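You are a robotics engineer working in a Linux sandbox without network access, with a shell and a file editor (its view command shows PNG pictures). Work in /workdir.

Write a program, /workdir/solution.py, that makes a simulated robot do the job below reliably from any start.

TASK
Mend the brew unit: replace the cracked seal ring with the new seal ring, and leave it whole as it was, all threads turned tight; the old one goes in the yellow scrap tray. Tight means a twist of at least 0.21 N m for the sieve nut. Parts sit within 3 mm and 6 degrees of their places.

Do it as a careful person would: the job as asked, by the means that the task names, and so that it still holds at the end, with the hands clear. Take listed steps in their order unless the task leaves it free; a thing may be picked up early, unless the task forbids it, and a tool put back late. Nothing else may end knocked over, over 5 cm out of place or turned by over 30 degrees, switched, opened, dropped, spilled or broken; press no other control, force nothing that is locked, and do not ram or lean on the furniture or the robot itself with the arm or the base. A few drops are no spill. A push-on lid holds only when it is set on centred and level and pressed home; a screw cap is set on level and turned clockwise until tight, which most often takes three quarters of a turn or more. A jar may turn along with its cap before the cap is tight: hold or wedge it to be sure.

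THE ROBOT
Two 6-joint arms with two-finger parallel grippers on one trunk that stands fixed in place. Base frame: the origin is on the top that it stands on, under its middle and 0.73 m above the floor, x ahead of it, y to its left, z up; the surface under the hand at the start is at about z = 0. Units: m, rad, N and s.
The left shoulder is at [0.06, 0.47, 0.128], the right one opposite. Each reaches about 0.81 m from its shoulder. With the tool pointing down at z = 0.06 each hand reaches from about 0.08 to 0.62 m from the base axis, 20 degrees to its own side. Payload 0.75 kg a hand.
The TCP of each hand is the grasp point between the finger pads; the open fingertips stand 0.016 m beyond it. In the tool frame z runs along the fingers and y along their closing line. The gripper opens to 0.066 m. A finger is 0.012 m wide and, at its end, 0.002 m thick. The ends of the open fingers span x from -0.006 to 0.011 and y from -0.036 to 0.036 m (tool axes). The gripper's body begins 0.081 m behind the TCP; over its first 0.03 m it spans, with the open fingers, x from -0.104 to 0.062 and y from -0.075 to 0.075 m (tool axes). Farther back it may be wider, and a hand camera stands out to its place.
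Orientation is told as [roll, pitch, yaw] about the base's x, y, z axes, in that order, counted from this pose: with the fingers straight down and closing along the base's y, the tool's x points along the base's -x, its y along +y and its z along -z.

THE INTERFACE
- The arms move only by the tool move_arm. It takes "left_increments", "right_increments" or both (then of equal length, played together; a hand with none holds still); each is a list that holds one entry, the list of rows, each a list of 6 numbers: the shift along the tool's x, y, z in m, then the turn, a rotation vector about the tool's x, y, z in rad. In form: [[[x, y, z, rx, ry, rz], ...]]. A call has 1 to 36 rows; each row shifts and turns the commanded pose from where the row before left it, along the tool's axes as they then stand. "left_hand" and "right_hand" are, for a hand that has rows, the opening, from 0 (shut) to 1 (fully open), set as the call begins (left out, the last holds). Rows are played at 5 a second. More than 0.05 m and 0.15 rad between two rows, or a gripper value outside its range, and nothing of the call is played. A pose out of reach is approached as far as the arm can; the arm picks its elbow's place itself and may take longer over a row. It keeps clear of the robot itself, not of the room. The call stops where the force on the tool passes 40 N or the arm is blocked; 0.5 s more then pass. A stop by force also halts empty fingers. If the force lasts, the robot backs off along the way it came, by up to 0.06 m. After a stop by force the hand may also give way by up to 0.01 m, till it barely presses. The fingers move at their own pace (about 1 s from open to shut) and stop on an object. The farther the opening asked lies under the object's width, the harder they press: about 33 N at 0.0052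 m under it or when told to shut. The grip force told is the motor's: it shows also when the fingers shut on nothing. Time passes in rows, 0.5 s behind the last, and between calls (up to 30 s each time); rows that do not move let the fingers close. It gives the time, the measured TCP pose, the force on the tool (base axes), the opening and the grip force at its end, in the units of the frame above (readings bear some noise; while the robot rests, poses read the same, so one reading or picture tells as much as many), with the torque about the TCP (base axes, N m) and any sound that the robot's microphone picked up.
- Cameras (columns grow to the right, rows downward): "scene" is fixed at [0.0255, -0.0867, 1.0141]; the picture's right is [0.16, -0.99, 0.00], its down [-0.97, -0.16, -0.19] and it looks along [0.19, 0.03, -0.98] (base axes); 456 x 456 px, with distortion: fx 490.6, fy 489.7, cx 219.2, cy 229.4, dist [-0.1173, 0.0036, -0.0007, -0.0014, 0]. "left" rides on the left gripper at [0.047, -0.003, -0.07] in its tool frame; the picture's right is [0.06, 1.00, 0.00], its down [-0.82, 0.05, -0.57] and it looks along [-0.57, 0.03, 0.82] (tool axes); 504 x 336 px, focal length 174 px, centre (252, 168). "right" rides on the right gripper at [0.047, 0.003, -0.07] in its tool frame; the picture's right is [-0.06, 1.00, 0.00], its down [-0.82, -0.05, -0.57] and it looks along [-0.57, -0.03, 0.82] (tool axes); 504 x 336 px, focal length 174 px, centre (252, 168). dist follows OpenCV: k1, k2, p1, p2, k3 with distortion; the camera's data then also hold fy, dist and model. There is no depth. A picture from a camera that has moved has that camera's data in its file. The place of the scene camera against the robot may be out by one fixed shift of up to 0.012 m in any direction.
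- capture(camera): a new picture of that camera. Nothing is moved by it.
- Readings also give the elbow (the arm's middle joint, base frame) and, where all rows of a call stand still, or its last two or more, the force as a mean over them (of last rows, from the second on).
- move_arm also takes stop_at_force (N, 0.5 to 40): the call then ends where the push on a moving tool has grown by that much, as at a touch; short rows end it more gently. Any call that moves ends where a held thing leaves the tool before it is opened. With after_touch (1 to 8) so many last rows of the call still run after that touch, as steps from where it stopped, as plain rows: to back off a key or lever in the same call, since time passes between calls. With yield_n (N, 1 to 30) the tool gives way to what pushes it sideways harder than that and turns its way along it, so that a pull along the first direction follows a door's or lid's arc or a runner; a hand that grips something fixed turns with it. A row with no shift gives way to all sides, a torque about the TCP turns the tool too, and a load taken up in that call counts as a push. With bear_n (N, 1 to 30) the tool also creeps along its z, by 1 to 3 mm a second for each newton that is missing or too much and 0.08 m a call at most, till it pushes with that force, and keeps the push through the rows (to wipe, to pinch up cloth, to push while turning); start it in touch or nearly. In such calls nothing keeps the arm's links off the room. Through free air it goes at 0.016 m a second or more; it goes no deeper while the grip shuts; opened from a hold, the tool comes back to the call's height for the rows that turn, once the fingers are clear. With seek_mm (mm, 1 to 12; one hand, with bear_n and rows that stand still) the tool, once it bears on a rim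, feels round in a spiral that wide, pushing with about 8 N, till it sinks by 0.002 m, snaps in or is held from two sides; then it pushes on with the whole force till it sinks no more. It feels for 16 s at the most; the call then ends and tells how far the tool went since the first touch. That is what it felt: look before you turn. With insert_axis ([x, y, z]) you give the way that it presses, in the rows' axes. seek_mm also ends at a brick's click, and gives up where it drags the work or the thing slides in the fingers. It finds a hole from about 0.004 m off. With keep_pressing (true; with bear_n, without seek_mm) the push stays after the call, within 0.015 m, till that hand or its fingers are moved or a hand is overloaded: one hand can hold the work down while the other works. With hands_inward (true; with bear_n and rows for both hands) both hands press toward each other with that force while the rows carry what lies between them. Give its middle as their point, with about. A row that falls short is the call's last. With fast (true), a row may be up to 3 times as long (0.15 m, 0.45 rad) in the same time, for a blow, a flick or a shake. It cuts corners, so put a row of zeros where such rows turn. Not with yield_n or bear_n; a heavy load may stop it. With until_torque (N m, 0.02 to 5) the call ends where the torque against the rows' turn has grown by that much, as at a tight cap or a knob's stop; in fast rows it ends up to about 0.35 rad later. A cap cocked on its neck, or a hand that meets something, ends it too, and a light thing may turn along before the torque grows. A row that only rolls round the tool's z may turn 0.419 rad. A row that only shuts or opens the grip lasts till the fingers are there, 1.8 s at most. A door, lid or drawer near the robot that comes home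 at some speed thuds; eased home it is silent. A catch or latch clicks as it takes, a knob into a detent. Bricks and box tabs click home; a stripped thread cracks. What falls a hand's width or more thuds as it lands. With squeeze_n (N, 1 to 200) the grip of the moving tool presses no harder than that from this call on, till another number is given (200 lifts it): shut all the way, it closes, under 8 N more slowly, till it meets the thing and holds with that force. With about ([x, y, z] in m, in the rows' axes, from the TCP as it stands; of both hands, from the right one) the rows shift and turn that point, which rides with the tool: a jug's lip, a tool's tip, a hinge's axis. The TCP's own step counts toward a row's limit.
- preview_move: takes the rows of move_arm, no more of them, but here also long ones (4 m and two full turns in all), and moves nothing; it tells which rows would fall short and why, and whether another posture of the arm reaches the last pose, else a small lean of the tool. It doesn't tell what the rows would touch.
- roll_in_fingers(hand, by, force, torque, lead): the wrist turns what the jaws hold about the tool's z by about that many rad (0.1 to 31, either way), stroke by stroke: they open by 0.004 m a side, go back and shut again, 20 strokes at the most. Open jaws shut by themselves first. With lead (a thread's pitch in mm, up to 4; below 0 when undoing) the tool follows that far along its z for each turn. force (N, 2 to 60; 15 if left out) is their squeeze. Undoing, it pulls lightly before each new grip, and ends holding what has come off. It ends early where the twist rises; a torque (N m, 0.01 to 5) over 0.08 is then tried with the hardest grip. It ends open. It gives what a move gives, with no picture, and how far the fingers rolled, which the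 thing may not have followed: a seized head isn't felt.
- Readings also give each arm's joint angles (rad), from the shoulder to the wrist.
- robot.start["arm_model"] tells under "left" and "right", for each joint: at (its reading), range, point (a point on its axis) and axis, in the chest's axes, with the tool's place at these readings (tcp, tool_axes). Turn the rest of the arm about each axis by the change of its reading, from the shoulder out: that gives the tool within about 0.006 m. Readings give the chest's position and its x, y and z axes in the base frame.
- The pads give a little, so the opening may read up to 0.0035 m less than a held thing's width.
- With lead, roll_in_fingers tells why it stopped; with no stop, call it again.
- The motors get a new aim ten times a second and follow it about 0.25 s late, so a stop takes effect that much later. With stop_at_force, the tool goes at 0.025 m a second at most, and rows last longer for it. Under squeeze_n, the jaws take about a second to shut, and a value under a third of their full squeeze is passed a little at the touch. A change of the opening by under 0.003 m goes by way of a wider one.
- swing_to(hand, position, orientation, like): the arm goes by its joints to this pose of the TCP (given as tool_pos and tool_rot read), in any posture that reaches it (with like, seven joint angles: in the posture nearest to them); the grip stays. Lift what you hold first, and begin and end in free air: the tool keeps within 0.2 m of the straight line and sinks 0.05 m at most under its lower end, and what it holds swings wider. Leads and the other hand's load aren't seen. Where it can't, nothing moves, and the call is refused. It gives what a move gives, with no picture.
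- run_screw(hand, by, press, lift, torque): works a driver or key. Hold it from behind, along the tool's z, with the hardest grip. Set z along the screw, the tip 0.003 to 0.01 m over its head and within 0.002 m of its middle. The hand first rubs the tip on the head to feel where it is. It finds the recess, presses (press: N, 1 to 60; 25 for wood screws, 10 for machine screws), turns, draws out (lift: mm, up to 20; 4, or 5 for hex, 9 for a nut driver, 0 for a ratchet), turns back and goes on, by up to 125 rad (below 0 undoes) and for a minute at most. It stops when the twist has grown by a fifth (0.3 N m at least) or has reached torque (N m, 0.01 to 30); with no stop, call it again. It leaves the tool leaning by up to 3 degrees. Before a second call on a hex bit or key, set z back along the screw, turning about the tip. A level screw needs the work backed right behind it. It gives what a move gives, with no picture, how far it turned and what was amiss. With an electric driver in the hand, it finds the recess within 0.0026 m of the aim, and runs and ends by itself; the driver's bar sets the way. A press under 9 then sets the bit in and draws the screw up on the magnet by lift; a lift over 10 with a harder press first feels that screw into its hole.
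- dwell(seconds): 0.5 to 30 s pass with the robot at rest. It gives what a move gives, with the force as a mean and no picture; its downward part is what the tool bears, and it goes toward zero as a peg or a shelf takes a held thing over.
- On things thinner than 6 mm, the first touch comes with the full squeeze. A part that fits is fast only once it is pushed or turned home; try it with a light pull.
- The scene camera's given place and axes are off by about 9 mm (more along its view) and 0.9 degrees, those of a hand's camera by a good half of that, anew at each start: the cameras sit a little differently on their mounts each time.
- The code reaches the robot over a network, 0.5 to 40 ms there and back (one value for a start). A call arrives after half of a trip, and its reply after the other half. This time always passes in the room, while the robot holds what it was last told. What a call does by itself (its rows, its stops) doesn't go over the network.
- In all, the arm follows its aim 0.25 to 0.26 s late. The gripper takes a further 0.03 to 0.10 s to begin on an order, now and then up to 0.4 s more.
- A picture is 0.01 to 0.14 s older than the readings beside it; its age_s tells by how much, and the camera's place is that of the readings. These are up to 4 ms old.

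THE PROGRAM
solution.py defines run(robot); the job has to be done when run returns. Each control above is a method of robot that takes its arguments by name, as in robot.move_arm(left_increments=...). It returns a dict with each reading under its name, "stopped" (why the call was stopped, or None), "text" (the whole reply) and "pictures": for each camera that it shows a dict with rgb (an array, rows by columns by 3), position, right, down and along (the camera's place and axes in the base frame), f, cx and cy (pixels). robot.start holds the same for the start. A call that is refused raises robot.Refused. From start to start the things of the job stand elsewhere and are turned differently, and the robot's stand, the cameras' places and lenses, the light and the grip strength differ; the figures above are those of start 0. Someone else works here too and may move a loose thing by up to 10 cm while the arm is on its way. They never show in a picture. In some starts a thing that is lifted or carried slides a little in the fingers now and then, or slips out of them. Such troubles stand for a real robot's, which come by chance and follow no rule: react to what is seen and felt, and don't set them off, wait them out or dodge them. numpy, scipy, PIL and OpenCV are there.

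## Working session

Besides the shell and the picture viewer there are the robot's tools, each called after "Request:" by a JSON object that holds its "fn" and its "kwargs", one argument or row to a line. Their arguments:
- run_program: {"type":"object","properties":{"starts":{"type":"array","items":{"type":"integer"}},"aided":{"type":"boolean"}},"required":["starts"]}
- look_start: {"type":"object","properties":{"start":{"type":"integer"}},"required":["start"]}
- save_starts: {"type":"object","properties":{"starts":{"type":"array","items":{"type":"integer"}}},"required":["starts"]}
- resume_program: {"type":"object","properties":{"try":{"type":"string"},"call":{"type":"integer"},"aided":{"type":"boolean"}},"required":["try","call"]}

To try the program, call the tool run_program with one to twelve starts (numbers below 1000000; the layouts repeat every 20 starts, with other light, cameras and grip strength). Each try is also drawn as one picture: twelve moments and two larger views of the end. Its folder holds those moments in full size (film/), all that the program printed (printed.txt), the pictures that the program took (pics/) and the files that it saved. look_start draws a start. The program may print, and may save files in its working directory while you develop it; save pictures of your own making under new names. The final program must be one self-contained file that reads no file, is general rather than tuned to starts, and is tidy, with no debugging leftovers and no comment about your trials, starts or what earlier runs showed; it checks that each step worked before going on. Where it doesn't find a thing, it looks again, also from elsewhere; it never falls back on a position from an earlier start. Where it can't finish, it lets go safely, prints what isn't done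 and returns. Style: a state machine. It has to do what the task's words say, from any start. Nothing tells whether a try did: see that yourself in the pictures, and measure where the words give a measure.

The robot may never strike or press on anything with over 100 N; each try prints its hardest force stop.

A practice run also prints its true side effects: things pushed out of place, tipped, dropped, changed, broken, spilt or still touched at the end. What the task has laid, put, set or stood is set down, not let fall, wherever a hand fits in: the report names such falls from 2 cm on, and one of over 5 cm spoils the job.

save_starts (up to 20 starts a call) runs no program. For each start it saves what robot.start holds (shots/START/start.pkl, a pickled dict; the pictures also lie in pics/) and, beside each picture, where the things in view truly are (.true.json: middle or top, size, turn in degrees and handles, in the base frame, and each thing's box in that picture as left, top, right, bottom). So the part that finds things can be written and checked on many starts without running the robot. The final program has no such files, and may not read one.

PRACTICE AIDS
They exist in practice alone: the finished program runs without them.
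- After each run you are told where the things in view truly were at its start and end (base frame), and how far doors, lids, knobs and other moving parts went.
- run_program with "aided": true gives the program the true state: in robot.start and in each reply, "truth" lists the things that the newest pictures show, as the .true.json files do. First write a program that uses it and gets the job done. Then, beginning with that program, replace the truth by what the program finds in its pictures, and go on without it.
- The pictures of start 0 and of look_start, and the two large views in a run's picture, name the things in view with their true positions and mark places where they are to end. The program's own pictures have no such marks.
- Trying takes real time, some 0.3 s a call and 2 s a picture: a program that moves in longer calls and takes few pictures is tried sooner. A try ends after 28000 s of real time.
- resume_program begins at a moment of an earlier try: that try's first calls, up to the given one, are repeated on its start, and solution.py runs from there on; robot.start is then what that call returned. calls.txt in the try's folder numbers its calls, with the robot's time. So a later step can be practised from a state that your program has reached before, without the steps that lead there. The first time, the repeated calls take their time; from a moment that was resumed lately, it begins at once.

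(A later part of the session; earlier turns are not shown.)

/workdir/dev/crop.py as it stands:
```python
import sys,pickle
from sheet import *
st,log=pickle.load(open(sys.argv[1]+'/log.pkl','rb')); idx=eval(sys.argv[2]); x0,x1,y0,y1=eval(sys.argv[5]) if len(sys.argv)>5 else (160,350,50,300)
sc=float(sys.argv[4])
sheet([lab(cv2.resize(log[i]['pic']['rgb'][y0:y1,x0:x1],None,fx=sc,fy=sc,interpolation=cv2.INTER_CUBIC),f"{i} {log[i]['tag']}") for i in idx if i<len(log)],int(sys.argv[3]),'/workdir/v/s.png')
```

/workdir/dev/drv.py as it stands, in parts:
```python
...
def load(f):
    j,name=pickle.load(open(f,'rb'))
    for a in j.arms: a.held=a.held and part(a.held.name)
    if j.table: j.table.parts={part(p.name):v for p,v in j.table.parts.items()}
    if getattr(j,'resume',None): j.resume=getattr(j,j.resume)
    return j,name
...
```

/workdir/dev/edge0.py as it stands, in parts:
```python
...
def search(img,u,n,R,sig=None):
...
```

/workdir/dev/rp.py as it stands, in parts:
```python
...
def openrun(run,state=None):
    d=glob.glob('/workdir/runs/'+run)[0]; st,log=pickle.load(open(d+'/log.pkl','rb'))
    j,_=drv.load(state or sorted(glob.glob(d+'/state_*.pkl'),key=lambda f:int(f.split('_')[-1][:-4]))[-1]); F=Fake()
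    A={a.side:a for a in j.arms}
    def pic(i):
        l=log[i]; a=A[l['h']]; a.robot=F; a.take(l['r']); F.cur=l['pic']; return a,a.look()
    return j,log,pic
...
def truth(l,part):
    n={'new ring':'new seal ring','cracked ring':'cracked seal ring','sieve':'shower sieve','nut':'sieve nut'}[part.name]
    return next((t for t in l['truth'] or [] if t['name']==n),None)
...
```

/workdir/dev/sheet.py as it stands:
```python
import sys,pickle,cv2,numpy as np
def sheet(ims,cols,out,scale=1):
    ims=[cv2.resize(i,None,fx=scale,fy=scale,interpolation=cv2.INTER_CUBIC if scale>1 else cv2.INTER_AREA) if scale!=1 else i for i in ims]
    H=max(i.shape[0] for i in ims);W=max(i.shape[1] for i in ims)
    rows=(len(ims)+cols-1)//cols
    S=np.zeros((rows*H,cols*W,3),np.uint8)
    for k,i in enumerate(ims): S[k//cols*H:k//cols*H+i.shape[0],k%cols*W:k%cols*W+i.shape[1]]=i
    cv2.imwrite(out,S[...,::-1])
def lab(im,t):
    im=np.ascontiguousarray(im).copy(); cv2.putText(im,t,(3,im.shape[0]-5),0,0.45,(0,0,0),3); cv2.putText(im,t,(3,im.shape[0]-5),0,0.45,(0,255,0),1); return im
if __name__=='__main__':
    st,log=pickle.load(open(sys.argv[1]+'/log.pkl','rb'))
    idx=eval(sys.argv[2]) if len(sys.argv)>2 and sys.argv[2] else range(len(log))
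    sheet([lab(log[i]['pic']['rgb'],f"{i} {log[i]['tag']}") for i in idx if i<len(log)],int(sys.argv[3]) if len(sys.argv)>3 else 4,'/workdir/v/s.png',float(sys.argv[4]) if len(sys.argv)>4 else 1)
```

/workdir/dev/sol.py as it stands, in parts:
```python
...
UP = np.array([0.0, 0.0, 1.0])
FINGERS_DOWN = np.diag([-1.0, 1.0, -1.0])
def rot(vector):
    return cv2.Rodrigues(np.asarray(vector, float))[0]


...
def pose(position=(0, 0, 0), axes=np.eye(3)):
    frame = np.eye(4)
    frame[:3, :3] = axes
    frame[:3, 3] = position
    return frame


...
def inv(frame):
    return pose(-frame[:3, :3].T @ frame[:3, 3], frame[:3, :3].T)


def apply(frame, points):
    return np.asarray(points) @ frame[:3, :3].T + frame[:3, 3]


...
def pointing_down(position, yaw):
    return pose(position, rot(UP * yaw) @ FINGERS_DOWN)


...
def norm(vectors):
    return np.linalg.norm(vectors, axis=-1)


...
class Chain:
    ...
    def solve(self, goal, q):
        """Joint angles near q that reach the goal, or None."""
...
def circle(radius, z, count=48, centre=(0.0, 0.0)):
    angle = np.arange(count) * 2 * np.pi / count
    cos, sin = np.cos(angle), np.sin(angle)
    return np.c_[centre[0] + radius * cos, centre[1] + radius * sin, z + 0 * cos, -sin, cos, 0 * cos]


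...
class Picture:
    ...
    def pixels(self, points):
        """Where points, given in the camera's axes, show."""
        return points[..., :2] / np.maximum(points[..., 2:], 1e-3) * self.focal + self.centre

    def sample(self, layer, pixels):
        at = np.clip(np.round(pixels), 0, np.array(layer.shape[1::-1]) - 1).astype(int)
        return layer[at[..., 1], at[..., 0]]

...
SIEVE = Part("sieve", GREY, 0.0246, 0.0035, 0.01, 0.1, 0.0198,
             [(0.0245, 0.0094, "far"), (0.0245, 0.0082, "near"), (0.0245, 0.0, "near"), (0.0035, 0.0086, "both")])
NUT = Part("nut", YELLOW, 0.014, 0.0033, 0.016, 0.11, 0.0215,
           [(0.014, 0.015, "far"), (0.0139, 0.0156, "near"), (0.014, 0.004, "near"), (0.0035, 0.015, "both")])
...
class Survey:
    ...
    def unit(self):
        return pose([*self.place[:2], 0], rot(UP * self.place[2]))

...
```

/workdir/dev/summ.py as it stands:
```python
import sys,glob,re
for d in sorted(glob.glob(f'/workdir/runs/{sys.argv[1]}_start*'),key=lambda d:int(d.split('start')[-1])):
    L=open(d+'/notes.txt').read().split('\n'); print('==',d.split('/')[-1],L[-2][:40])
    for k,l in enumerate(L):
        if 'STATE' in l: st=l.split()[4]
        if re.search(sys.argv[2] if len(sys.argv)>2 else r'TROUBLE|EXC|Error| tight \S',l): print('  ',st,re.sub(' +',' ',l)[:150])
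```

Request:
{"fn": "run_program", "kwargs": {
  "starts": [2,5,6,7,8,9],
  "aided": true
}}

```text
start 2: the program ran to its end; ended at 1646 s after 930 calls; force stops 0; side effects: none; picture: runs/031_start2/film.png
truly, at the start (base frame, m): new seal ring middle [0.211, -0.063, 0.004], turned -75.0 degrees; shower sieve middle [0.31, 0.14, 0.105], turned -90.0 degrees; sieve nut middle [0.31, 0.14, 0.118], turned -90.0 degrees; cracked seal ring middle [0.31, 0.14, 0.096], turned -90.0 degrees; yellow scrap tray top [0.406, -0.112, 0.004], turned -101.0 degrees; scrap tray middle [0.406, -0.112, 0.013], turned -101.0 degrees; leaflet middle [0.614, 0.04, 0.133], turned -82.0 degrees
truly, at the end (base frame, m): new seal ring middle [0.31, 0.14, 0.096], turned -95.0 degrees; shower sieve middle [0.309, 0.14, 0.105], turned 71.0 degrees; sieve nut middle [0.31, 0.14, 0.118], turned -114.0 degrees; cracked seal ring middle [0.402, -0.11, 0.008], turned -101.0 degrees; yellow scrap tray top [0.406, -0.109, 0.004], turned -102.0 degrees; scrap tray middle [0.406, -0.109, 0.013], turned -102.0 degrees
seat_new_ring: the new ring does not go on
start_nut: the nut is not in the hand
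tighten_nut: the nut does not get tight
tighten_nut: the nut does not get tight
tighten_nut: the nut does not get tight
tighten_nut: the nut does not get tight
tighten_nut: the nut does not get tight
tighten_nut: the nut does not get tight
tighten_nut: the nut does not get tight
tighten_nut: the nut does not get tight
Not done: the nut is not tightened

start 5: the program ran to its end; ended at 524 s after 291 calls; force stops 0; side effects: none; picture: runs/031_start5/film.png
truly, at the start (base frame, m): new seal ring middle [0.026, -0.26, 0.004], turned -112.0 degrees; shower sieve middle [0.16, 0.09, 0.105], turned -90.0 degrees; sieve nut middle [0.16, 0.09, 0.118], turned -90.0 degrees; cracked seal ring middle [0.16, 0.09, 0.096], turned -90.0 degrees; yellow scrap tray top [0.211, -0.247, 0.004], turned -87.0 degrees; notepad middle [0.42, 0.52, 0.004], turned -83.0 degrees; scrap tray middle [0.211, -0.247, 0.013], turned -87.0 degrees; leaflet middle [0.35, 0.158, 0.133], turned -86.0 degrees
truly, at the end (base frame, m): new seal ring middle [0.16, 0.09, 0.096], turned 56.0 degrees; shower sieve middle [0.16, 0.091, 0.105], turned -89.0 degrees; sieve nut middle [0.16, 0.09, 0.118], turned -134.0 degrees; cracked seal ring middle [0.21, -0.249, 0.008], turned -60.0 degrees; yellow scrap tray top [0.211, -0.247, 0.004], turned -87.0 degrees; leaflet middle [0.35, 0.158, 0.133], turned -86.0 degrees; scrap tray middle [0.211, -0.247, 0.013], turned -87.0 degrees; notepad middle [0.42, 0.52, 0.004], turned -83.0 degrees
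park_nut: the nut is not in the hand
seat_sieve: the sieve is not in the hand
The brew unit is mended.

start 6: the program ran to its end; ended at 1092 s after 504 calls; force stops 0; side effects: none; picture: runs/031_start6/film.png
truly, at the start (base frame, m): new seal ring middle [0.118, 0.15, 0.004], turned -132.0 degrees; shower sieve middle [0.21, 0.09, 0.105], turned -90.0 degrees; sieve nut middle [0.21, 0.09, 0.118], turned -90.0 degrees; cracked seal ring middle [0.21, 0.09, 0.096], turned -90.0 degrees; yellow scrap tray top [0.097, -0.171, 0.004], turned -53.0 degrees; leaflet middle [0.447, 0.122, 0.133], turned -74.0 degrees; scrap tray middle [0.097, -0.171, 0.013], turned -53.0 degrees; notepad middle [0.47, 0.52, 0.004], turned -83.0 degrees
truly, at the end (base frame, m): new seal ring middle [0.21, 0.09, 0.096], turned 82.0 degrees; shower sieve middle [0.209, 0.09, 0.105], turned -84.0 degrees; sieve nut middle [0.151, 0.231, 0.008], turned 119.0 degrees; cracked seal ring middle [0.098, -0.172, 0.008], turned -84.0 degrees; yellow scrap tray top [0.097, -0.171, 0.004], turned -53.0 degrees; scrap tray middle [0.097, -0.171, 0.013], turned -53.0 degrees; leaflet middle [0.447, 0.122, 0.133], turned -74.0 degrees; notepad middle [0.47, 0.52, 0.004], turned -83.0 degrees
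seat_new_ring: the new ring is not in the hand
seat_sieve: the sieve does not sit in its place
seat_sieve: the sieve is nowhere to be seen
seat_sieve: the sieve is nowhere to be seen
seat_sieve: the sieve is nowhere to be seen
seat_sieve: the sieve is nowhere to be seen
seat_sieve: the sieve is nowhere to be seen
seat_sieve: the sieve is nowhere to be seen
seat_sieve: the sieve is nowhere to be seen
Not done: the sieve is not in the unit; the nut is not tightened

start 7: the program ran to its end; ended at 456 s after 314 calls; force stops 0; side effects: none; picture: runs/031_start7/film.png
truly, at the start (base frame, m): new seal ring middle [0.138, 0.153, 0.004], turned 7.0 degrees; shower sieve middle [0.26, 0.14, 0.105], turned -90.0 degrees; sieve nut middle [0.26, 0.14, 0.118], turned -90.0 degrees; cracked seal ring middle [0.26, 0.14, 0.096], turned -90.0 degrees; yellow scrap tray top [0.367, -0.182, 0.004], turned -62.0 degrees; leaflet middle [0.46, 0.184, 0.133], turned -96.0 degrees; scrap tray middle [0.367, -0.182, 0.013], turned -62.0 degrees
truly, at the end (base frame, m): new seal ring middle [0.138, 0.153, 0.004], turned 7.0 degrees; shower sieve middle [0.23, 0.311, 0.005], turned 118.0 degrees; sieve nut middle [0.184, 0.265, 0.008], turned 125.0 degrees; cracked seal ring middle [0.07, 0.026, 0.004], turned -89.0 degrees; yellow scrap tray top [0.367, -0.182, 0.004], turned -62.0 degrees; leaflet middle [0.46, 0.184, 0.133], turned -96.0 degrees; scrap tray middle [0.367, -0.182, 0.013], turned -62.0 degrees
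scrap_old_ring: the cracked ring could not be picked up
scrap_old_ring: the cracked ring could not be picked up
scrap_old_ring: the cracked ring could not be picked up
scrap_old_ring: the cracked ring could not be picked up
scrap_old_ring: the cracked ring could not be picked up
scrap_old_ring: the cracked ring could not be picked up
scrap_old_ring: the cracked ring could not be picked up
scrap_old_ring: the cracked ring could not be picked up
Not done: the cracked ring is not in the tray; the new ring is not fitted; the sieve is not in the unit; the nut is not tightened

start 8: the program ran to its end; ended at 523 s after 376 calls; force stops 0; side effects: none; picture: runs/031_start8/film.png
truly, at the start (base frame, m): new seal ring middle [0.16, -0.091, 0.004], turned -34.0 degrees; shower sieve middle [0.31, 0.14, 0.105], turned -90.0 degrees; sieve nut middle [0.31, 0.14, 0.118], turned -90.0 degrees; cracked seal ring middle [0.31, 0.14, 0.096], turned -90.0 degrees; yellow scrap tray top [0.398, -0.08, 0.004], turned -89.0 degrees; scrap tray middle [0.398, -0.08, 0.013], turned -89.0 degrees; leaflet middle [0.641, 0.208, 0.133], turned -87.0 degrees
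truly, at the end (base frame, m): new seal ring middle [0.31, 0.14, 0.096], turned -37.0 degrees; shower sieve middle [0.225, 0.141, 0.005], turned -63.0 degrees; sieve nut middle [0.217, 0.265, 0.008], turned 121.0 degrees; cracked seal ring middle [0.397, -0.082, 0.008], turned 19.0 degrees; yellow scrap tray top [0.398, -0.08, 0.004], turned -89.0 degrees; scrap tray middle [0.398, -0.08, 0.013], turned -89.0 degrees
park_sieve: the sieve is not in the hand
seat_sieve: the sieve could not be picked up
seat_sieve: the sieve could not be picked up
seat_sieve: the sieve could not be picked up
seat_sieve: the sieve could not be picked up
seat_sieve: the sieve could not be picked up
seat_sieve: the sieve could not be picked up
seat_sieve: the sieve could not be picked up
seat_sieve: the sieve could not be picked up
Not done: the sieve is not in the unit; the nut is not tightened

start 9: the program ran to its end; ended at 1060 s after 493 calls; force stops 0; side effects: none; picture: runs/031_start9/film.png
truly, at the start (base frame, m): new seal ring middle [0.123, -0.057, 0.004], turned 64.0 degrees; shower sieve middle [0.21, 0.14, 0.105], turned -90.0 degrees; sieve nut middle [0.21, 0.14, 0.118], turned -90.0 degrees; cracked seal ring middle [0.21, 0.14, 0.096], turned -90.0 degrees; yellow scrap tray top [0.324, -0.118, 0.004], turned -5.0 degrees; leaflet middle [0.447, 0.175, 0.133], turned -90.0 degrees; scrap tray middle [0.324, -0.118, 0.013], turned -5.0 degrees; notepad middle [0.47, 0.57, 0.004], turned -83.0 degrees
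truly, at the end (base frame, m): new seal ring middle [0.21, 0.14, 0.096], turned 50.0 degrees; shower sieve middle [0.21, 0.139, 0.105], turned -107.0 degrees; sieve nut middle [0.142, 0.265, 0.008], turned -173.0 degrees; cracked seal ring middle [0.33, -0.124, 0.008], turned -176.0 degrees; yellow scrap tray top [0.324, -0.118, 0.004], turned -5.0 degrees; leaflet middle [0.447, 0.175, 0.133], turned -90.0 degrees; scrap tray middle [0.324, -0.118, 0.013], turned -5.0 degrees
seat_sieve: the sieve does not sit in its place
seat_sieve: the sieve is nowhere to be seen
seat_sieve: the sieve is nowhere to be seen
seat_sieve: the sieve is nowhere to be seen
seat_sieve: the sieve is nowhere to be seen
seat_sieve: the sieve is nowhere to be seen
seat_sieve: the sieve is nowhere to be seen
seat_sieve: the sieve is nowhere to be seen
Not done: the sieve is not in the unit; the nut is not tightened
```

```bash
cd /workdir; python3 dev/summ.py 031
```

```text
== 031_start2 c930 p68 t1646 END 
   seat_new_ring c143 p27 t272 TROUBLE the new ring does not go on 
   start_nut c215 p42 t380 TROUBLE the nut is not in the hand 
   tighten_nut c362 p52 t672 tight -0.03 [ 0. 3. 5. 1. 3. 6. 4. 3. 6. 4. 6. 3. 7. 5. 10. 8. 7. 2. 4. 5. 8. 9. 10. 4. 6. 7. 5. 6. 7. 2.] 
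   tighten_nut c364 p52 t675 TROUBLE the nut does not get tight 
   tighten_nut c407 p53 t718 tight 0.02 [ 0. -4. -2. 0. 4. 1. 0. 2. 0. 2. -1. 1. 3. -3. 3. 2. 1. 3. 3. -2. 1. 1. 3. 1. -3. -1. -1. 2. 4. 1.] 
   tighten_nut c409 p53 t722 TROUBLE the nut does not get tight 
   tighten_nut c532 p57 t975 tight -0.02 [ 0. 1. 3. -1. -1. 1. 1. 2. 2. 4. 7. 6. 3. 5. 3. 3. 8. 2. 5. 3. 0. 2. 3. -3. 1. 5. 4. 3. 2. 7.] 
   tighten_nut c534 p57 t979 TROUBLE the nut does not get tight 
   tighten_nut c576 p58 t1020 tight 0.03 [ 0. -4. -4. -2. -4. -2. -2. 0. 1. -5. -2. -1. -3. -1. 1. -3. -4. -3. -5. 2. -1. -2. -2. -1. -1. -1. -2. -2. -3. -2.] 
   tighten_nut c578 p58 t1024 TROUBLE the nut does not get tight 
   tighten_nut c707 p62 t1283 tight 0.05 [ 0. -1. -8. 2. -7. -9. -3. -3. -2. -5. -4. -6. -4. -1. -5. -6. -2. -6. -5. -3. -2. -3. -1. -2. -2. 0. -2. 2. -5. -2.] 
   tighten_nut c709 p62 t1287 TROUBLE the nut does not get tight 
   tighten_nut c749 p63 t1326 tight 0.05 [ 0. 0. -4. 0. -3. -2. -3. -2. 0. -5. -4. -2. -5. -1. -5. -3. -6. -1. -4. -2. -6. -3. -2. -9. -5. 0. -5. -2. -1. -4.] 
   tighten_nut c751 p63 t1330 TROUBLE the nut does not get tight 
   tighten_nut c878 p67 t1587 tight 0.02 [ 0. -1. -4. -1. 0. 2. 3. -1. -3. 4. 0. -7. -2. 0. 0. -2. -1. 3. 1. 2. 4. -1. 3. 1. 0. 4. 2. 3. 2. 3.] 
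   tighten_nut c880 p67 t1591 TROUBLE the nut does not get tight 
   tighten_nut c922 p68 t1632 tight 0.02 [ 0. -4. 2. 1. 1. -3. -2. -3. -5. -3. -1. -3. 2. 0. -6. -4. 2. 1. 1. 4. -1. -5. 1. 1. -1. -1. -3. 1. -3. 4.] 
   tighten_nut c924 p68 t1636 TROUBLE the nut does not get tight 
== 031_start5 c291 p50 t524 END 
   park_nut c69 p10 t140 TROUBLE the nut is not in the hand 
   seat_sieve c164 p31 t311 TROUBLE the sieve is not in the hand 
   tighten_nut c284 p47 t514 tight -0.01 [ 0. 32. 36. 23. 28. 27. 22. 15. 32. 30. 33. 39. 45.] 
== 031_start6 c504 p163 t1092 END 
   seat_new_ring c129 p23 t259 TROUBLE the new ring is not in the hand 
   seat_sieve c191 p37 t368 TROUBLE the sieve does not sit in its place 
   seat_sieve c235 p55 t463 TROUBLE the sieve is nowhere to be seen 
   seat_sieve c279 p73 t566 TROUBLE the sieve is nowhere to be seen 
   seat_sieve c323 p91 t670 TROUBLE the sieve is nowhere to be seen 
   seat_sieve c367 p109 t772 TROUBLE the sieve is nowhere to be seen 
   seat_sieve c411 p127 t875 TROUBLE the sieve is nowhere to be seen 
   seat_sieve c455 p145 t978 TROUBLE the sieve is nowhere to be seen 
   seat_sieve c499 p163 t1081 TROUBLE the sieve is nowhere to be seen 
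== 031_start7 c314 p103 t456 END 
   scrap_old_ring c137 p33 t261 TROUBLE the cracked ring could not be picked up 
   scrap_old_ring c162 p43 t288 TROUBLE the cracked ring could not be picked up 
   scrap_old_ring c187 p53 t316 TROUBLE the cracked ring could not be picked up 
   scrap_old_ring c211 p63 t341 TROUBLE the cracked ring could not be picked up 
   scrap_old_ring c236 p73 t368 TROUBLE the cracked ring could not be picked up 
   scrap_old_ring c260 p83 t393 TROUBLE the cracked ring could not be picked up 
   scrap_old_ring c285 p93 t420 TROUBLE the cracked ring could not be picked up 
   scrap_old_ring c309 p103 t446 TROUBLE the cracked ring could not be picked up 
== 031_start8 c376 p111 t523 END 
   park_sieve c88 p13 t167 TROUBLE the sieve is not in the hand 
   seat_sieve c197 p41 t339 TROUBLE the sieve could not be picked up 
   seat_sieve c222 p51 t364 TROUBLE the sieve could not be picked up 
   seat_sieve c247 p61 t390 TROUBLE the sieve could not be picked up 
   seat_sieve c272 p71 t415 TROUBLE the sieve could not be picked up 
   seat_sieve c296 p81 t438 TROUBLE the sieve could not be picked up 
   seat_sieve c321 p91 t463 TROUBLE the sieve could not be picked up 
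   seat_sieve c345 p101 t486 TROUBLE the sieve could not be picked up 
   seat_sieve c370 p111 t512 TROUBLE the sieve could not be picked up 
== 031_start9 c493 p162 t1060 END 
   seat_sieve c181 p36 t338 TROUBLE the sieve does not sit in its place 
   seat_sieve c224 p54 t430 TROUBLE the sieve is nowhere to be seen 
   seat_sieve c268 p72 t533 TROUBLE the sieve is nowhere to be seen 
   seat_sieve c312 p90 t637 TROUBLE the sieve is nowhere to be seen 
   seat_sieve c356 p108 t740 TROUBLE the sieve is nowhere to be seen 
   seat_sieve c400 p126 t843 TROUBLE the sieve is nowhere to be seen 
   seat_sieve c444 p144 t946 TROUBLE the sieve is nowhere to be seen 
   seat_sieve c488 p162 t1049 TROUBLE the sieve is nowhere to be seen 
```

```bash
cd /workdir/dev; grep " down \| stack nut\| start " ../runs/031_start2/notes.txt | head -16 | sed 's/ \+/ /g' | cut -c1-130; cat > snd.py <<'E'
import sys,glob,pickle,re
for d in sorted(glob.glob(f'/workdir/runs/{sys.argv[1]}*')):
    C=pickle.load(open(d+'/calls.pkl','rb'))
    for i,(n,k,r) in enumerate(C):
        s=[(a,b) for a,b in r.items() if 'sound' in a or 'heard' in a or 'micro' in a] or [l for l in r.get('text','').split('\n') if re.search('sound|heard|crack[^e]|thud|click',l)]
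        if s: print(d[14:],i+1,str(s)[:150])
E
python3 snd.py 03[01]
```

```text
c21 p9 t44 stack nut [ 0. -0.2 110.1 -17.7 -8.3] 
c246 p48 t426 start [315.7 138.6 137.2] [0.2, -1.2, 1.4] [0.02, 0.13, 0.0] None 
c250 p49 t432 stack nut [ 0. -0.3 106.3 46. 24.9] 
c258 p50 t451 down [-1.8 -0.5 19.5] [-1.5, 0.4, 3.1] [-0.09, -0.14, 0.03] None 
c266 p50 t471 down [-0.6 -0.3 19. ] [1.5, -3.4, 6.0] [0.18, 0.08, 0.01] None 
c272 p50 t487 down [-0.5 -0.1 21.3] [1.3, -2.0, -1.0] [-0.08, -0.2, -0.04] None 
c277 p50 t502 down [-0.4 -0.6 21.2] [1.6, -1.2, 3.8] [0.09, 0.0, 0.04] None 
c283 p50 t518 down [-0.9 -0.6 21.1] [0.9, -1.3, 4.3] [-0.17, 0.1, 0.05] None 
c289 p50 t535 down [-0.4 -0.3 22. ] [-1.1, 1.4, 0.5] [-0.17, -0.09, 0.05] None 
c294 p50 t550 down [ 0.7 -0.5 21.1] [3.8, -2.9, 3.6] [0.11, 0.07, -0.01] None 
c300 p50 t566 down [ 0.1 -0.5 21.7] [-0.5, 0.7, 0.2] [-0.19, -0.12, 0.01] None 
c305 p50 t581 down [ 0. -0.6 19.7] [2.0, -3.5, 5.8] [0.18, 0.07, -0.01] None 
c311 p50 t598 down [-0.5 -0.8 21.3] [3.2, -3.0, 4.3] [0.14, 0.16, -0.01] None 
c316 p50 t613 down [ 0. -0.9 20.7] [-1.5, 2.3, 3.6] [-0.08, -0.05, 0.06] None 
c322 p50 t630 down [ 0.1 -0.1 23.2] [0.5, -1.3, 0.9] [0.07, 0.06, 0.03] None 
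c326 p51 t636 stack nut [ 0.1 0. 105.7 20.7 34.3] 
031_start5 69 [('heard', 'thud')]
031_start8 88 [('heard', 'thud')]
```

```bash
cd /workdir/dev; sed -n '/STATE start_nut/,/STATE run_nut/p' ../runs/031_start2/notes.txt | grep -v unit | sed 's/ \+/ /g' | cut -c1-140 | head -22; python3 crop.py ../runs/031_start2 "[42,43,44,45,49]" 5 2.2 "185,325,50,220"
```

```text
c205 p41 t359 STATE start_nut 
c205 p41 t359 pick nut [220.9 250.5 -0. ] -3.44 0.04 
c212 p42 t375 grasp nut [-0.2 -0.1 -0. ] 
c215 p42 t380 TROUBLE the nut is not in the hand 
c215 p42 t380 STATE recover 
c219 p42 t385 STATE start_nut 
c222 p43 t394 pick nut [215.1 301.4 -0. ] -0.03 0.04 | nut(208, 302, 8, 180)
c229 p44 t403 grasp nut [ 1.5 -0.4 1.4] 
c233 p45 t410 held nut [ 0.5 -0.1 0.1] 45 0.71 [-1.9 -0.3 2.5 1.8 76.1] 42 | nut(309, 142, 139, 179)
c233 p45 t410 align nut [ 0.3 -2.4 -4.9 -16. -15.5] 
c239 p46 t417 held nut [ 0.2 0.1 -0.2] 41 0.65 [ 0. 0.1 -0.1 0.8 9.6] 44 | nut(310, 140, 135, 179)
c239 p46 t417 align nut [-0.8 0.3 -0.1 4.4 1.7] 
c243 p47 t421 held nut [-0.1 0. 0.1] 44 0.7 [-0.9 -0.1 0.9 2. 26.6] 43 | nut(309, 140, 134, 180)
c243 p47 t421 align nut [ 0.1 0.5 0.2 0.1 -4.6] 
c245 p48 t423 held nut [0. 0. 0.] 46 0.73 [-0.1 0. 0.1 0.3 6.3] 46 | nut(309, 140, 128, 179)
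c245 p48 t423 align nut [ 0.1 0. 0.1 -0.9 -0.5] 
c246 p48 t426 start [315.7 138.6 137.2] [0.2, -1.2, 1.4] [0.02, 0.13, 0.0] None 
c248 p48 t430 STATE run_nut_down 
```

View /workdir/v/s.png

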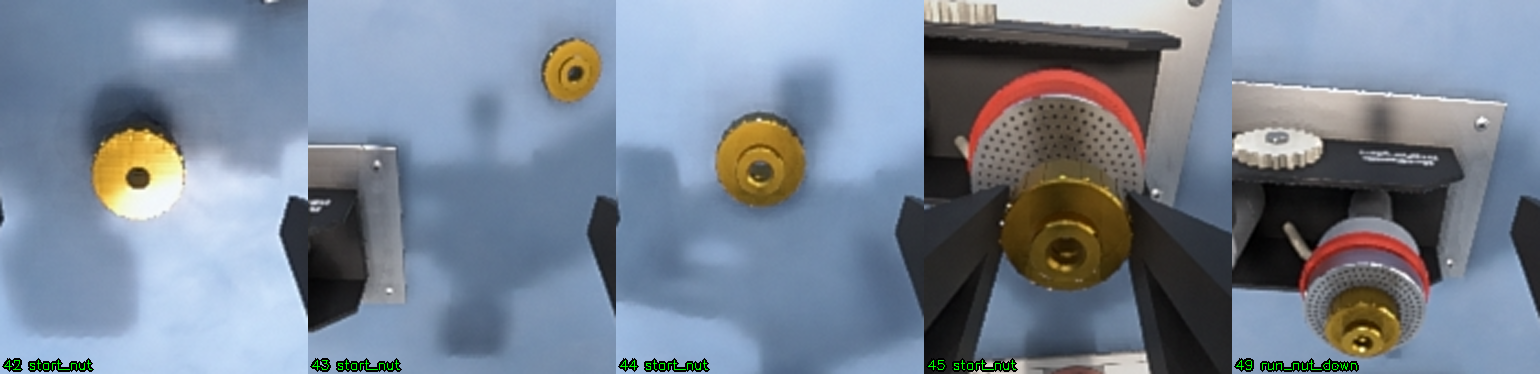

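```bash
cd /workdir/dev; f(){ grep -v " unit " ../runs/031_start$1/notes.txt | grep -B$2 -m1 "TROUBLE.*$3" | sed 's/ \+/ /g' | cut -c1-140; echo; }; f 2 5 "go on"; f 6 3 "sit"; f 9 3 sit; grep -m5 " lay cr\| pick " ../runs/031_start7/notes.txt| cut -c1-90;  grep -m3 " pick sieve" ../runs/031_start8/notes.txt| cut -c1-90; grep -h " lay cr" ../runs/031_start[25689]/notes.txt | cut -c1-70; python3 - <<'E'
import pickle,glob,numpy as np
for d in sorted(glob.glob('/workdir/runs/03[01]*')):
    C=pickle.load(open(d+'/calls.pkl','rb'))
    for i,(n,k,r) in enumerate(C):
        if r.get('stopped') and 'held thing' in r['stopped']:
            h='left' if 'left_increments' in k else 'right'; print(d[14:],i+1,h,r[h+'_tool_pos'],r['stopped'][:18],len(k[h+'_increments'][0]))
E
python3 - <<'E'
import pickle
from sheet import *
I=[]
for s,i in ((2,27),(6,37),(9,36),(8,32),(7,24)):
    st,log=pickle.load(open(f'/workdir/runs/031_start{s}/log.pkl','rb')); im=log[i]['pic']['rgb']
    I.append(lab(cv2.resize(im[70:240,175:335],None,fx=2,fy=2) if s in(2,6,9) else im,f'{s} {i}'))
cv2.imwrite('/workdir/v/s.png',np.hstack([i[:336] for i in I])[...,::-1])
E
```

```text
c139 p25 t268 align new ring [-0.6 -1. 0.2 -3.5 1.8] 
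c141 p26 t270 held new ring [-0.1 -0. 0.1] 87 0.84 [-0.1 -0. 0.2 1.1 3.5] 87 | new(309, 140, 108, 0)
c141 p26 t270 align new ring [ 0.5 0.1 -0.3 2.3 -2.8] 
c143 p27 t272 held new ring [ 0.3 -0. -0.7] 80 0.77 [-0.1 -0. -0. 2.2 30.5] 86 | new(311, 139, 102, 1)
c143 p27 t272 align new ring [-1.2 1.1 -5.3 4.9 0.8] 
c143 p27 t272 TROUBLE the new ring does not go on 

c191 p37 t368 fits [ 0.1 -0.2 -5.8 32.1 14.4] 69 0.73 0.48 
c191 p37 t368 fits [ -0.8 -1.3 -4.4 -30.6 15.3] 71 0.76 0.38 
c191 p37 t368 stack sieve None 
c191 p37 t368 TROUBLE the sieve does not sit in its place 

c181 p36 t338 fits [ 0. -0.3 -5.6 38.4 32. ] 69 0.73 0.08 
c181 p36 t338 fits [ 0.7 -1.8 -6.2 -59.3 20.7] 73 0.76 0.06 
c181 p36 t338 stack sieve None 
c181 p36 t338 TROUBLE the sieve does not sit in its place 

c97 p16 t187 lay cracked ring [160.  -5.   0.] 0.14 0.03 
c104 p18 t196 pick cracked ring [159.9  -5.1   0. ] 0.06 0.04 | old(152, -4, 4, 0)
c123 p26 t243 pick cracked ring [77.1 25.4 -0. ] -1.16 -0.02 | old(70, 26, 4, 0)
c125 p27 t248 pick cracked ring [78.7 25.9 -0. ] -1.17 -0.02 
c127 p28 t250 pick cracked ring [78.6 26.  -0. ] -1.17 -0.02 
c177 p31 t316 pick sieve [232.1 134.5  -0. ] 1.6 -0.02 
c179 p32 t321 pick sieve [227.5 138.8  -0. ] 1.6 -0.02 
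c181 p33 t323 pick sieve [228. 139.  -0.] 1.6 -0.02 
c98 p16 t196 lay cracked ring [160.  -5.   0.] -0.56 0.04 
c115 p20 t228 lay cracked ring [ 415.  -117.5    4. ] -0.02 0.01 | old
c94 p15 t182 lay cracked ring [ 115. -110.    0.] -1.78 0.03 
c111 p19 t224 lay cracked ring [ 212.5 -255.     4. ] -0.05 0.01 | old
c95 p16 t187 lay cracked ring [325. -35.   0.] -2.99 0.03 
c114 p20 t230 lay cracked ring [  95. -185.    4.] 0.25 0.01 | old(62,
c105 p16 t196 lay cracked ring [160.  -5.   0.] 1.04 0.04 
c124 p20 t235 lay cracked ring [402.5 -87.5   4. ] 0.04 0.01 | old(404
c101 p16 t201 lay cracked ring [190. -95.   0.] -0.64 0.03 
c121 p22 t240 lay cracked ring [ 335. -120.    4.] -1.3 0.01 | old(195
030_start2 190 left [0.2219, 0.2791, 0.0534] stopped in row 8 ( 8
031_start2 215 left [0.2227, 0.2475, 0.1548] stopped in row 7 ( 36
031_start5 69 left [0.1291, 0.2312, 0.1247] stopped in row 9 ( 12
031_start5 164 left [0.1265, 0.2364, 0.051] stopped in row 8 ( 8
031_start6 129 left [0.1321, 0.1631, 0.0525] stopped in row 1 ( 36
031_start8 88 left [0.1769, 0.2242, 0.1347] stopped in row 10  13
```

View /workdir/v/s.png

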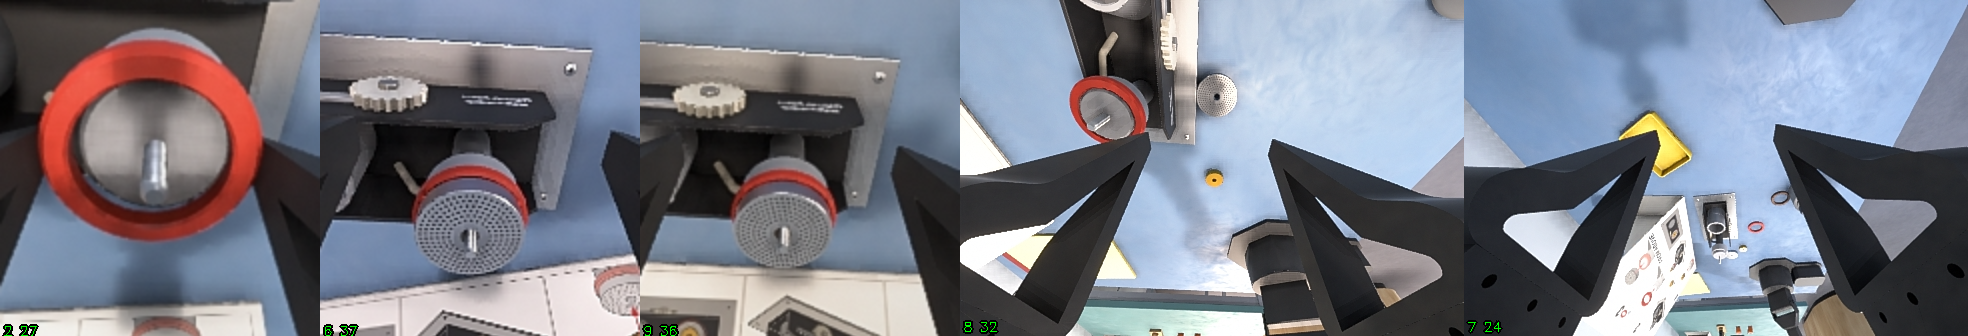

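```bash
cd /workdir/dev; cat > t34.py <<'E'
from rp import *
j,log,pic=openrun('031_start9'); a=j.arms[0]; print(a.chain.limits.T.round(2).tolist(),a.chain.shoulder*1000)
sh=a.chain.shoulder
for d in (.2,.25,.3,.4,.5):
    p=sh*[1,1,0]+rot(UP*-1.)@[d,0,.022]; q0=a.chain.solve(pointing_down(p,-1.),a.chain.at); out=[]
    for y in (0,.8,1.57,2.4):
        q1=q0
        for yy in np.linspace(0,y,8): q1=a.chain.solve(pointing_down(p,yy-1.),q1)
        r=[]
        for s in (-1,1):
            q=q1;best=0
            for pi in np.arange(0,.95,.05):
                q2=a.chain.solve(pose(p,rot(UP*(y-1.))@rot([0,s*pi,0])@FINGERS_DOWN),q)
                if q2 is None: break
                q=q2;best=s*pi
            r.append(round(float(best),2))
        out.append(r)
    print(d,q0,out)
for run in [f'031_start{s}' for s in (2,5,6,7,8,9)]+[f'030_start{s}' for s in (1,3,4)]:
    j,log,pic=openrun(run); R=[]
    for i,l in enumerate(log[:70]):
        t=truth(l,SIEVE)
        if not t or t['centre'][2]>.006: continue
        a,p=pic(i); st=np.array(truth(log[2],NUT)['centre'] if truth(log[2],NUT) else truth(log[3],NUT)['centre']); c=np.array(t['centre'])+(j.survey.unit[:3,3]-st)*[.6,.6,0]+UP*.005
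        soft=cv2.GaussianBlur(p.rgb.astype(np.float32),(0,0),.8)+4; f=(p.free==0)&(soft.mean(2)>15)&(soft.mean(2)<80); soft/=np.median(soft[f]/soft[f][:,1:2],0); br=soft[...,2]/soft[...,0]
        u=p.pixels(apply(inv(p.camera),c+circle(.013,0)[:,:3])); v=p.pixels(apply(inv(p.camera),c+circle(.045,0)[:,:3]))
        if p.sample(p.free,u).all() and norm(c-p.camera[:3,3])<.5: R.append((np.median(p.sample(br,u)),np.median(p.sample(br,v))))
    R=np.array(R)*100; print(run,len(R),np.percentile(R[:,0],[0,50,80,100]),np.percentile(R[:,1],[0,20,50,100]))
E
python3 t34.py
```

```text
[[-3.05, -1.82, 0.03, -3.05, -1.83, -3.05], [3.05, 1.22, 3.11, 3.05, 2.2, 3.05]] [ 59.9 470.  128. ]
0.2 [ 1.  -0.2  2.6  0.   0.8 -0. ] [[-0.75, 0.9], [-0.9, 0.9], [-0.9, 0.9], [-0.9, 0.9]]
0.25 [ 1.  -0.1  2.4  0.   0.8 -0. ] [[-0.9, 0.9], [-0.9, 0.9], [-0.9, 0.9], [-0.9, 0.9]]
0.3 [ 1.   0.1  2.2  0.   0.8 -0. ] [[-0.9, 0.9], [-0.9, 0.9], [-0.9, 0.9], [-0.9, 0.9]]
0.4 [ 1.   0.3  1.8  0.   1.  -0. ] [[-0.9, 0.9], [-0.9, 0.9], [-0.9, 0.9], [-0.9, 0.9]]
0.5 [ 1.   0.6  1.3  0.   1.2 -0. ] [[-0.9, 0.5], [-0.9, 0.7], [-0.9, 0.9], [-0.7, 0.9]]
031_start2 5 [ 85.3  91.6 103.  103.1] [117.  118.7 129.8 132.5]
031_start5 12 [87.9 96.2 97.2 98.9] [119.4 131.3 135.2 140.2]
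031_start6 10 [ 90.8  97.   98.4 102. ] [128.  128.6 136.3 139.8]
031_start7 4 [85.9 90.5 95.3 95.7] [128.3 130.3 133.5 138.7]
031_start8 42 [93.1 93.5 93.8 95.2] [118.3 120.  120.3 132.4]
031_start9 7 [ 98.2 102.3 102.7 105.8] [135.2 137.5 142.3 143.3]
030_start1 2 [91.6 91.9 92.  92.1] [133.6 133.7 133.8 133.9]
030_start3 10 [86.5 92.9 93.5 95.1] [123.2 123.4 126.5 132. ]
030_start4 6 [88.8 98.  99.2 99.9] [130.3 130.7 134.8 137.5]
```

```bash
cd /workdir/dev; python3 - <<'E'
import glob,re
for d in sorted(glob.glob('/workdir/runs/031*')):
    cur=[];name=None
    for l in open(d+'/notes.txt'):
        m=re.search(r'align (\D+) \[(.*?)\]',l)
        if m: name=m[1]; cur.append(' '.join(m[2].split()[:3]))
        if 'STATE' in l and cur: print(d[-1],name,' | '.join(cur[1:])); cur=[]
E
```

```text
2 new ring -0.6 -1. 0.2 | 0.5 0.1 -0.3 | -1.2 1.1 -5.3
2 new ring 0.3 -0.3 0.5 | -0.3 0.8 0.1
2 sieve -0.6 -0.8 -1.1 | -0.6 0.2 -0.1 | -0.9 0.7 -0.1 | -0.9 0.1 -1.1
2 nut -0.8 0.3 -0.1 | 0.1 0.5 0.2 | 0.1 0. 0.1
5 new ring -0.7 -0.7 -0. | 0.1 0. 0.4 | -0.4 1.1 -4.8
5 sieve 0.2 0.1 0.7 | 0.2 -0.1 -0. | -0.3 -0.5 -1.7
5 nut -0.5 -0.5 1.5 | -0.2 0.3 -0.5 | -0.7 -0.2 -0.7
6 new ring 0.2 -0.6 0.1 | -0.1 -0.1 -0.4 | 0.5 0.4 0.4
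6 sieve -0.2 -1.1 2.6 | 0.1 0.4 0.5 | 0.6 0.3 -0.5 | 0.2 0.5 0.1
8 new ring 0.7 0.1 0.3 | -0.3 -1.3 1.1 | 0.5 -0.2 -1.5
9 new ring 0.1 0.2 -1.1 | -0.1 0.4 -3.3
9 sieve 1. 0.8 -0.8 | -0.3 0.8 0.2 | -0.8 0.3 -0.8 | -0.6 0.4 -1.4
```

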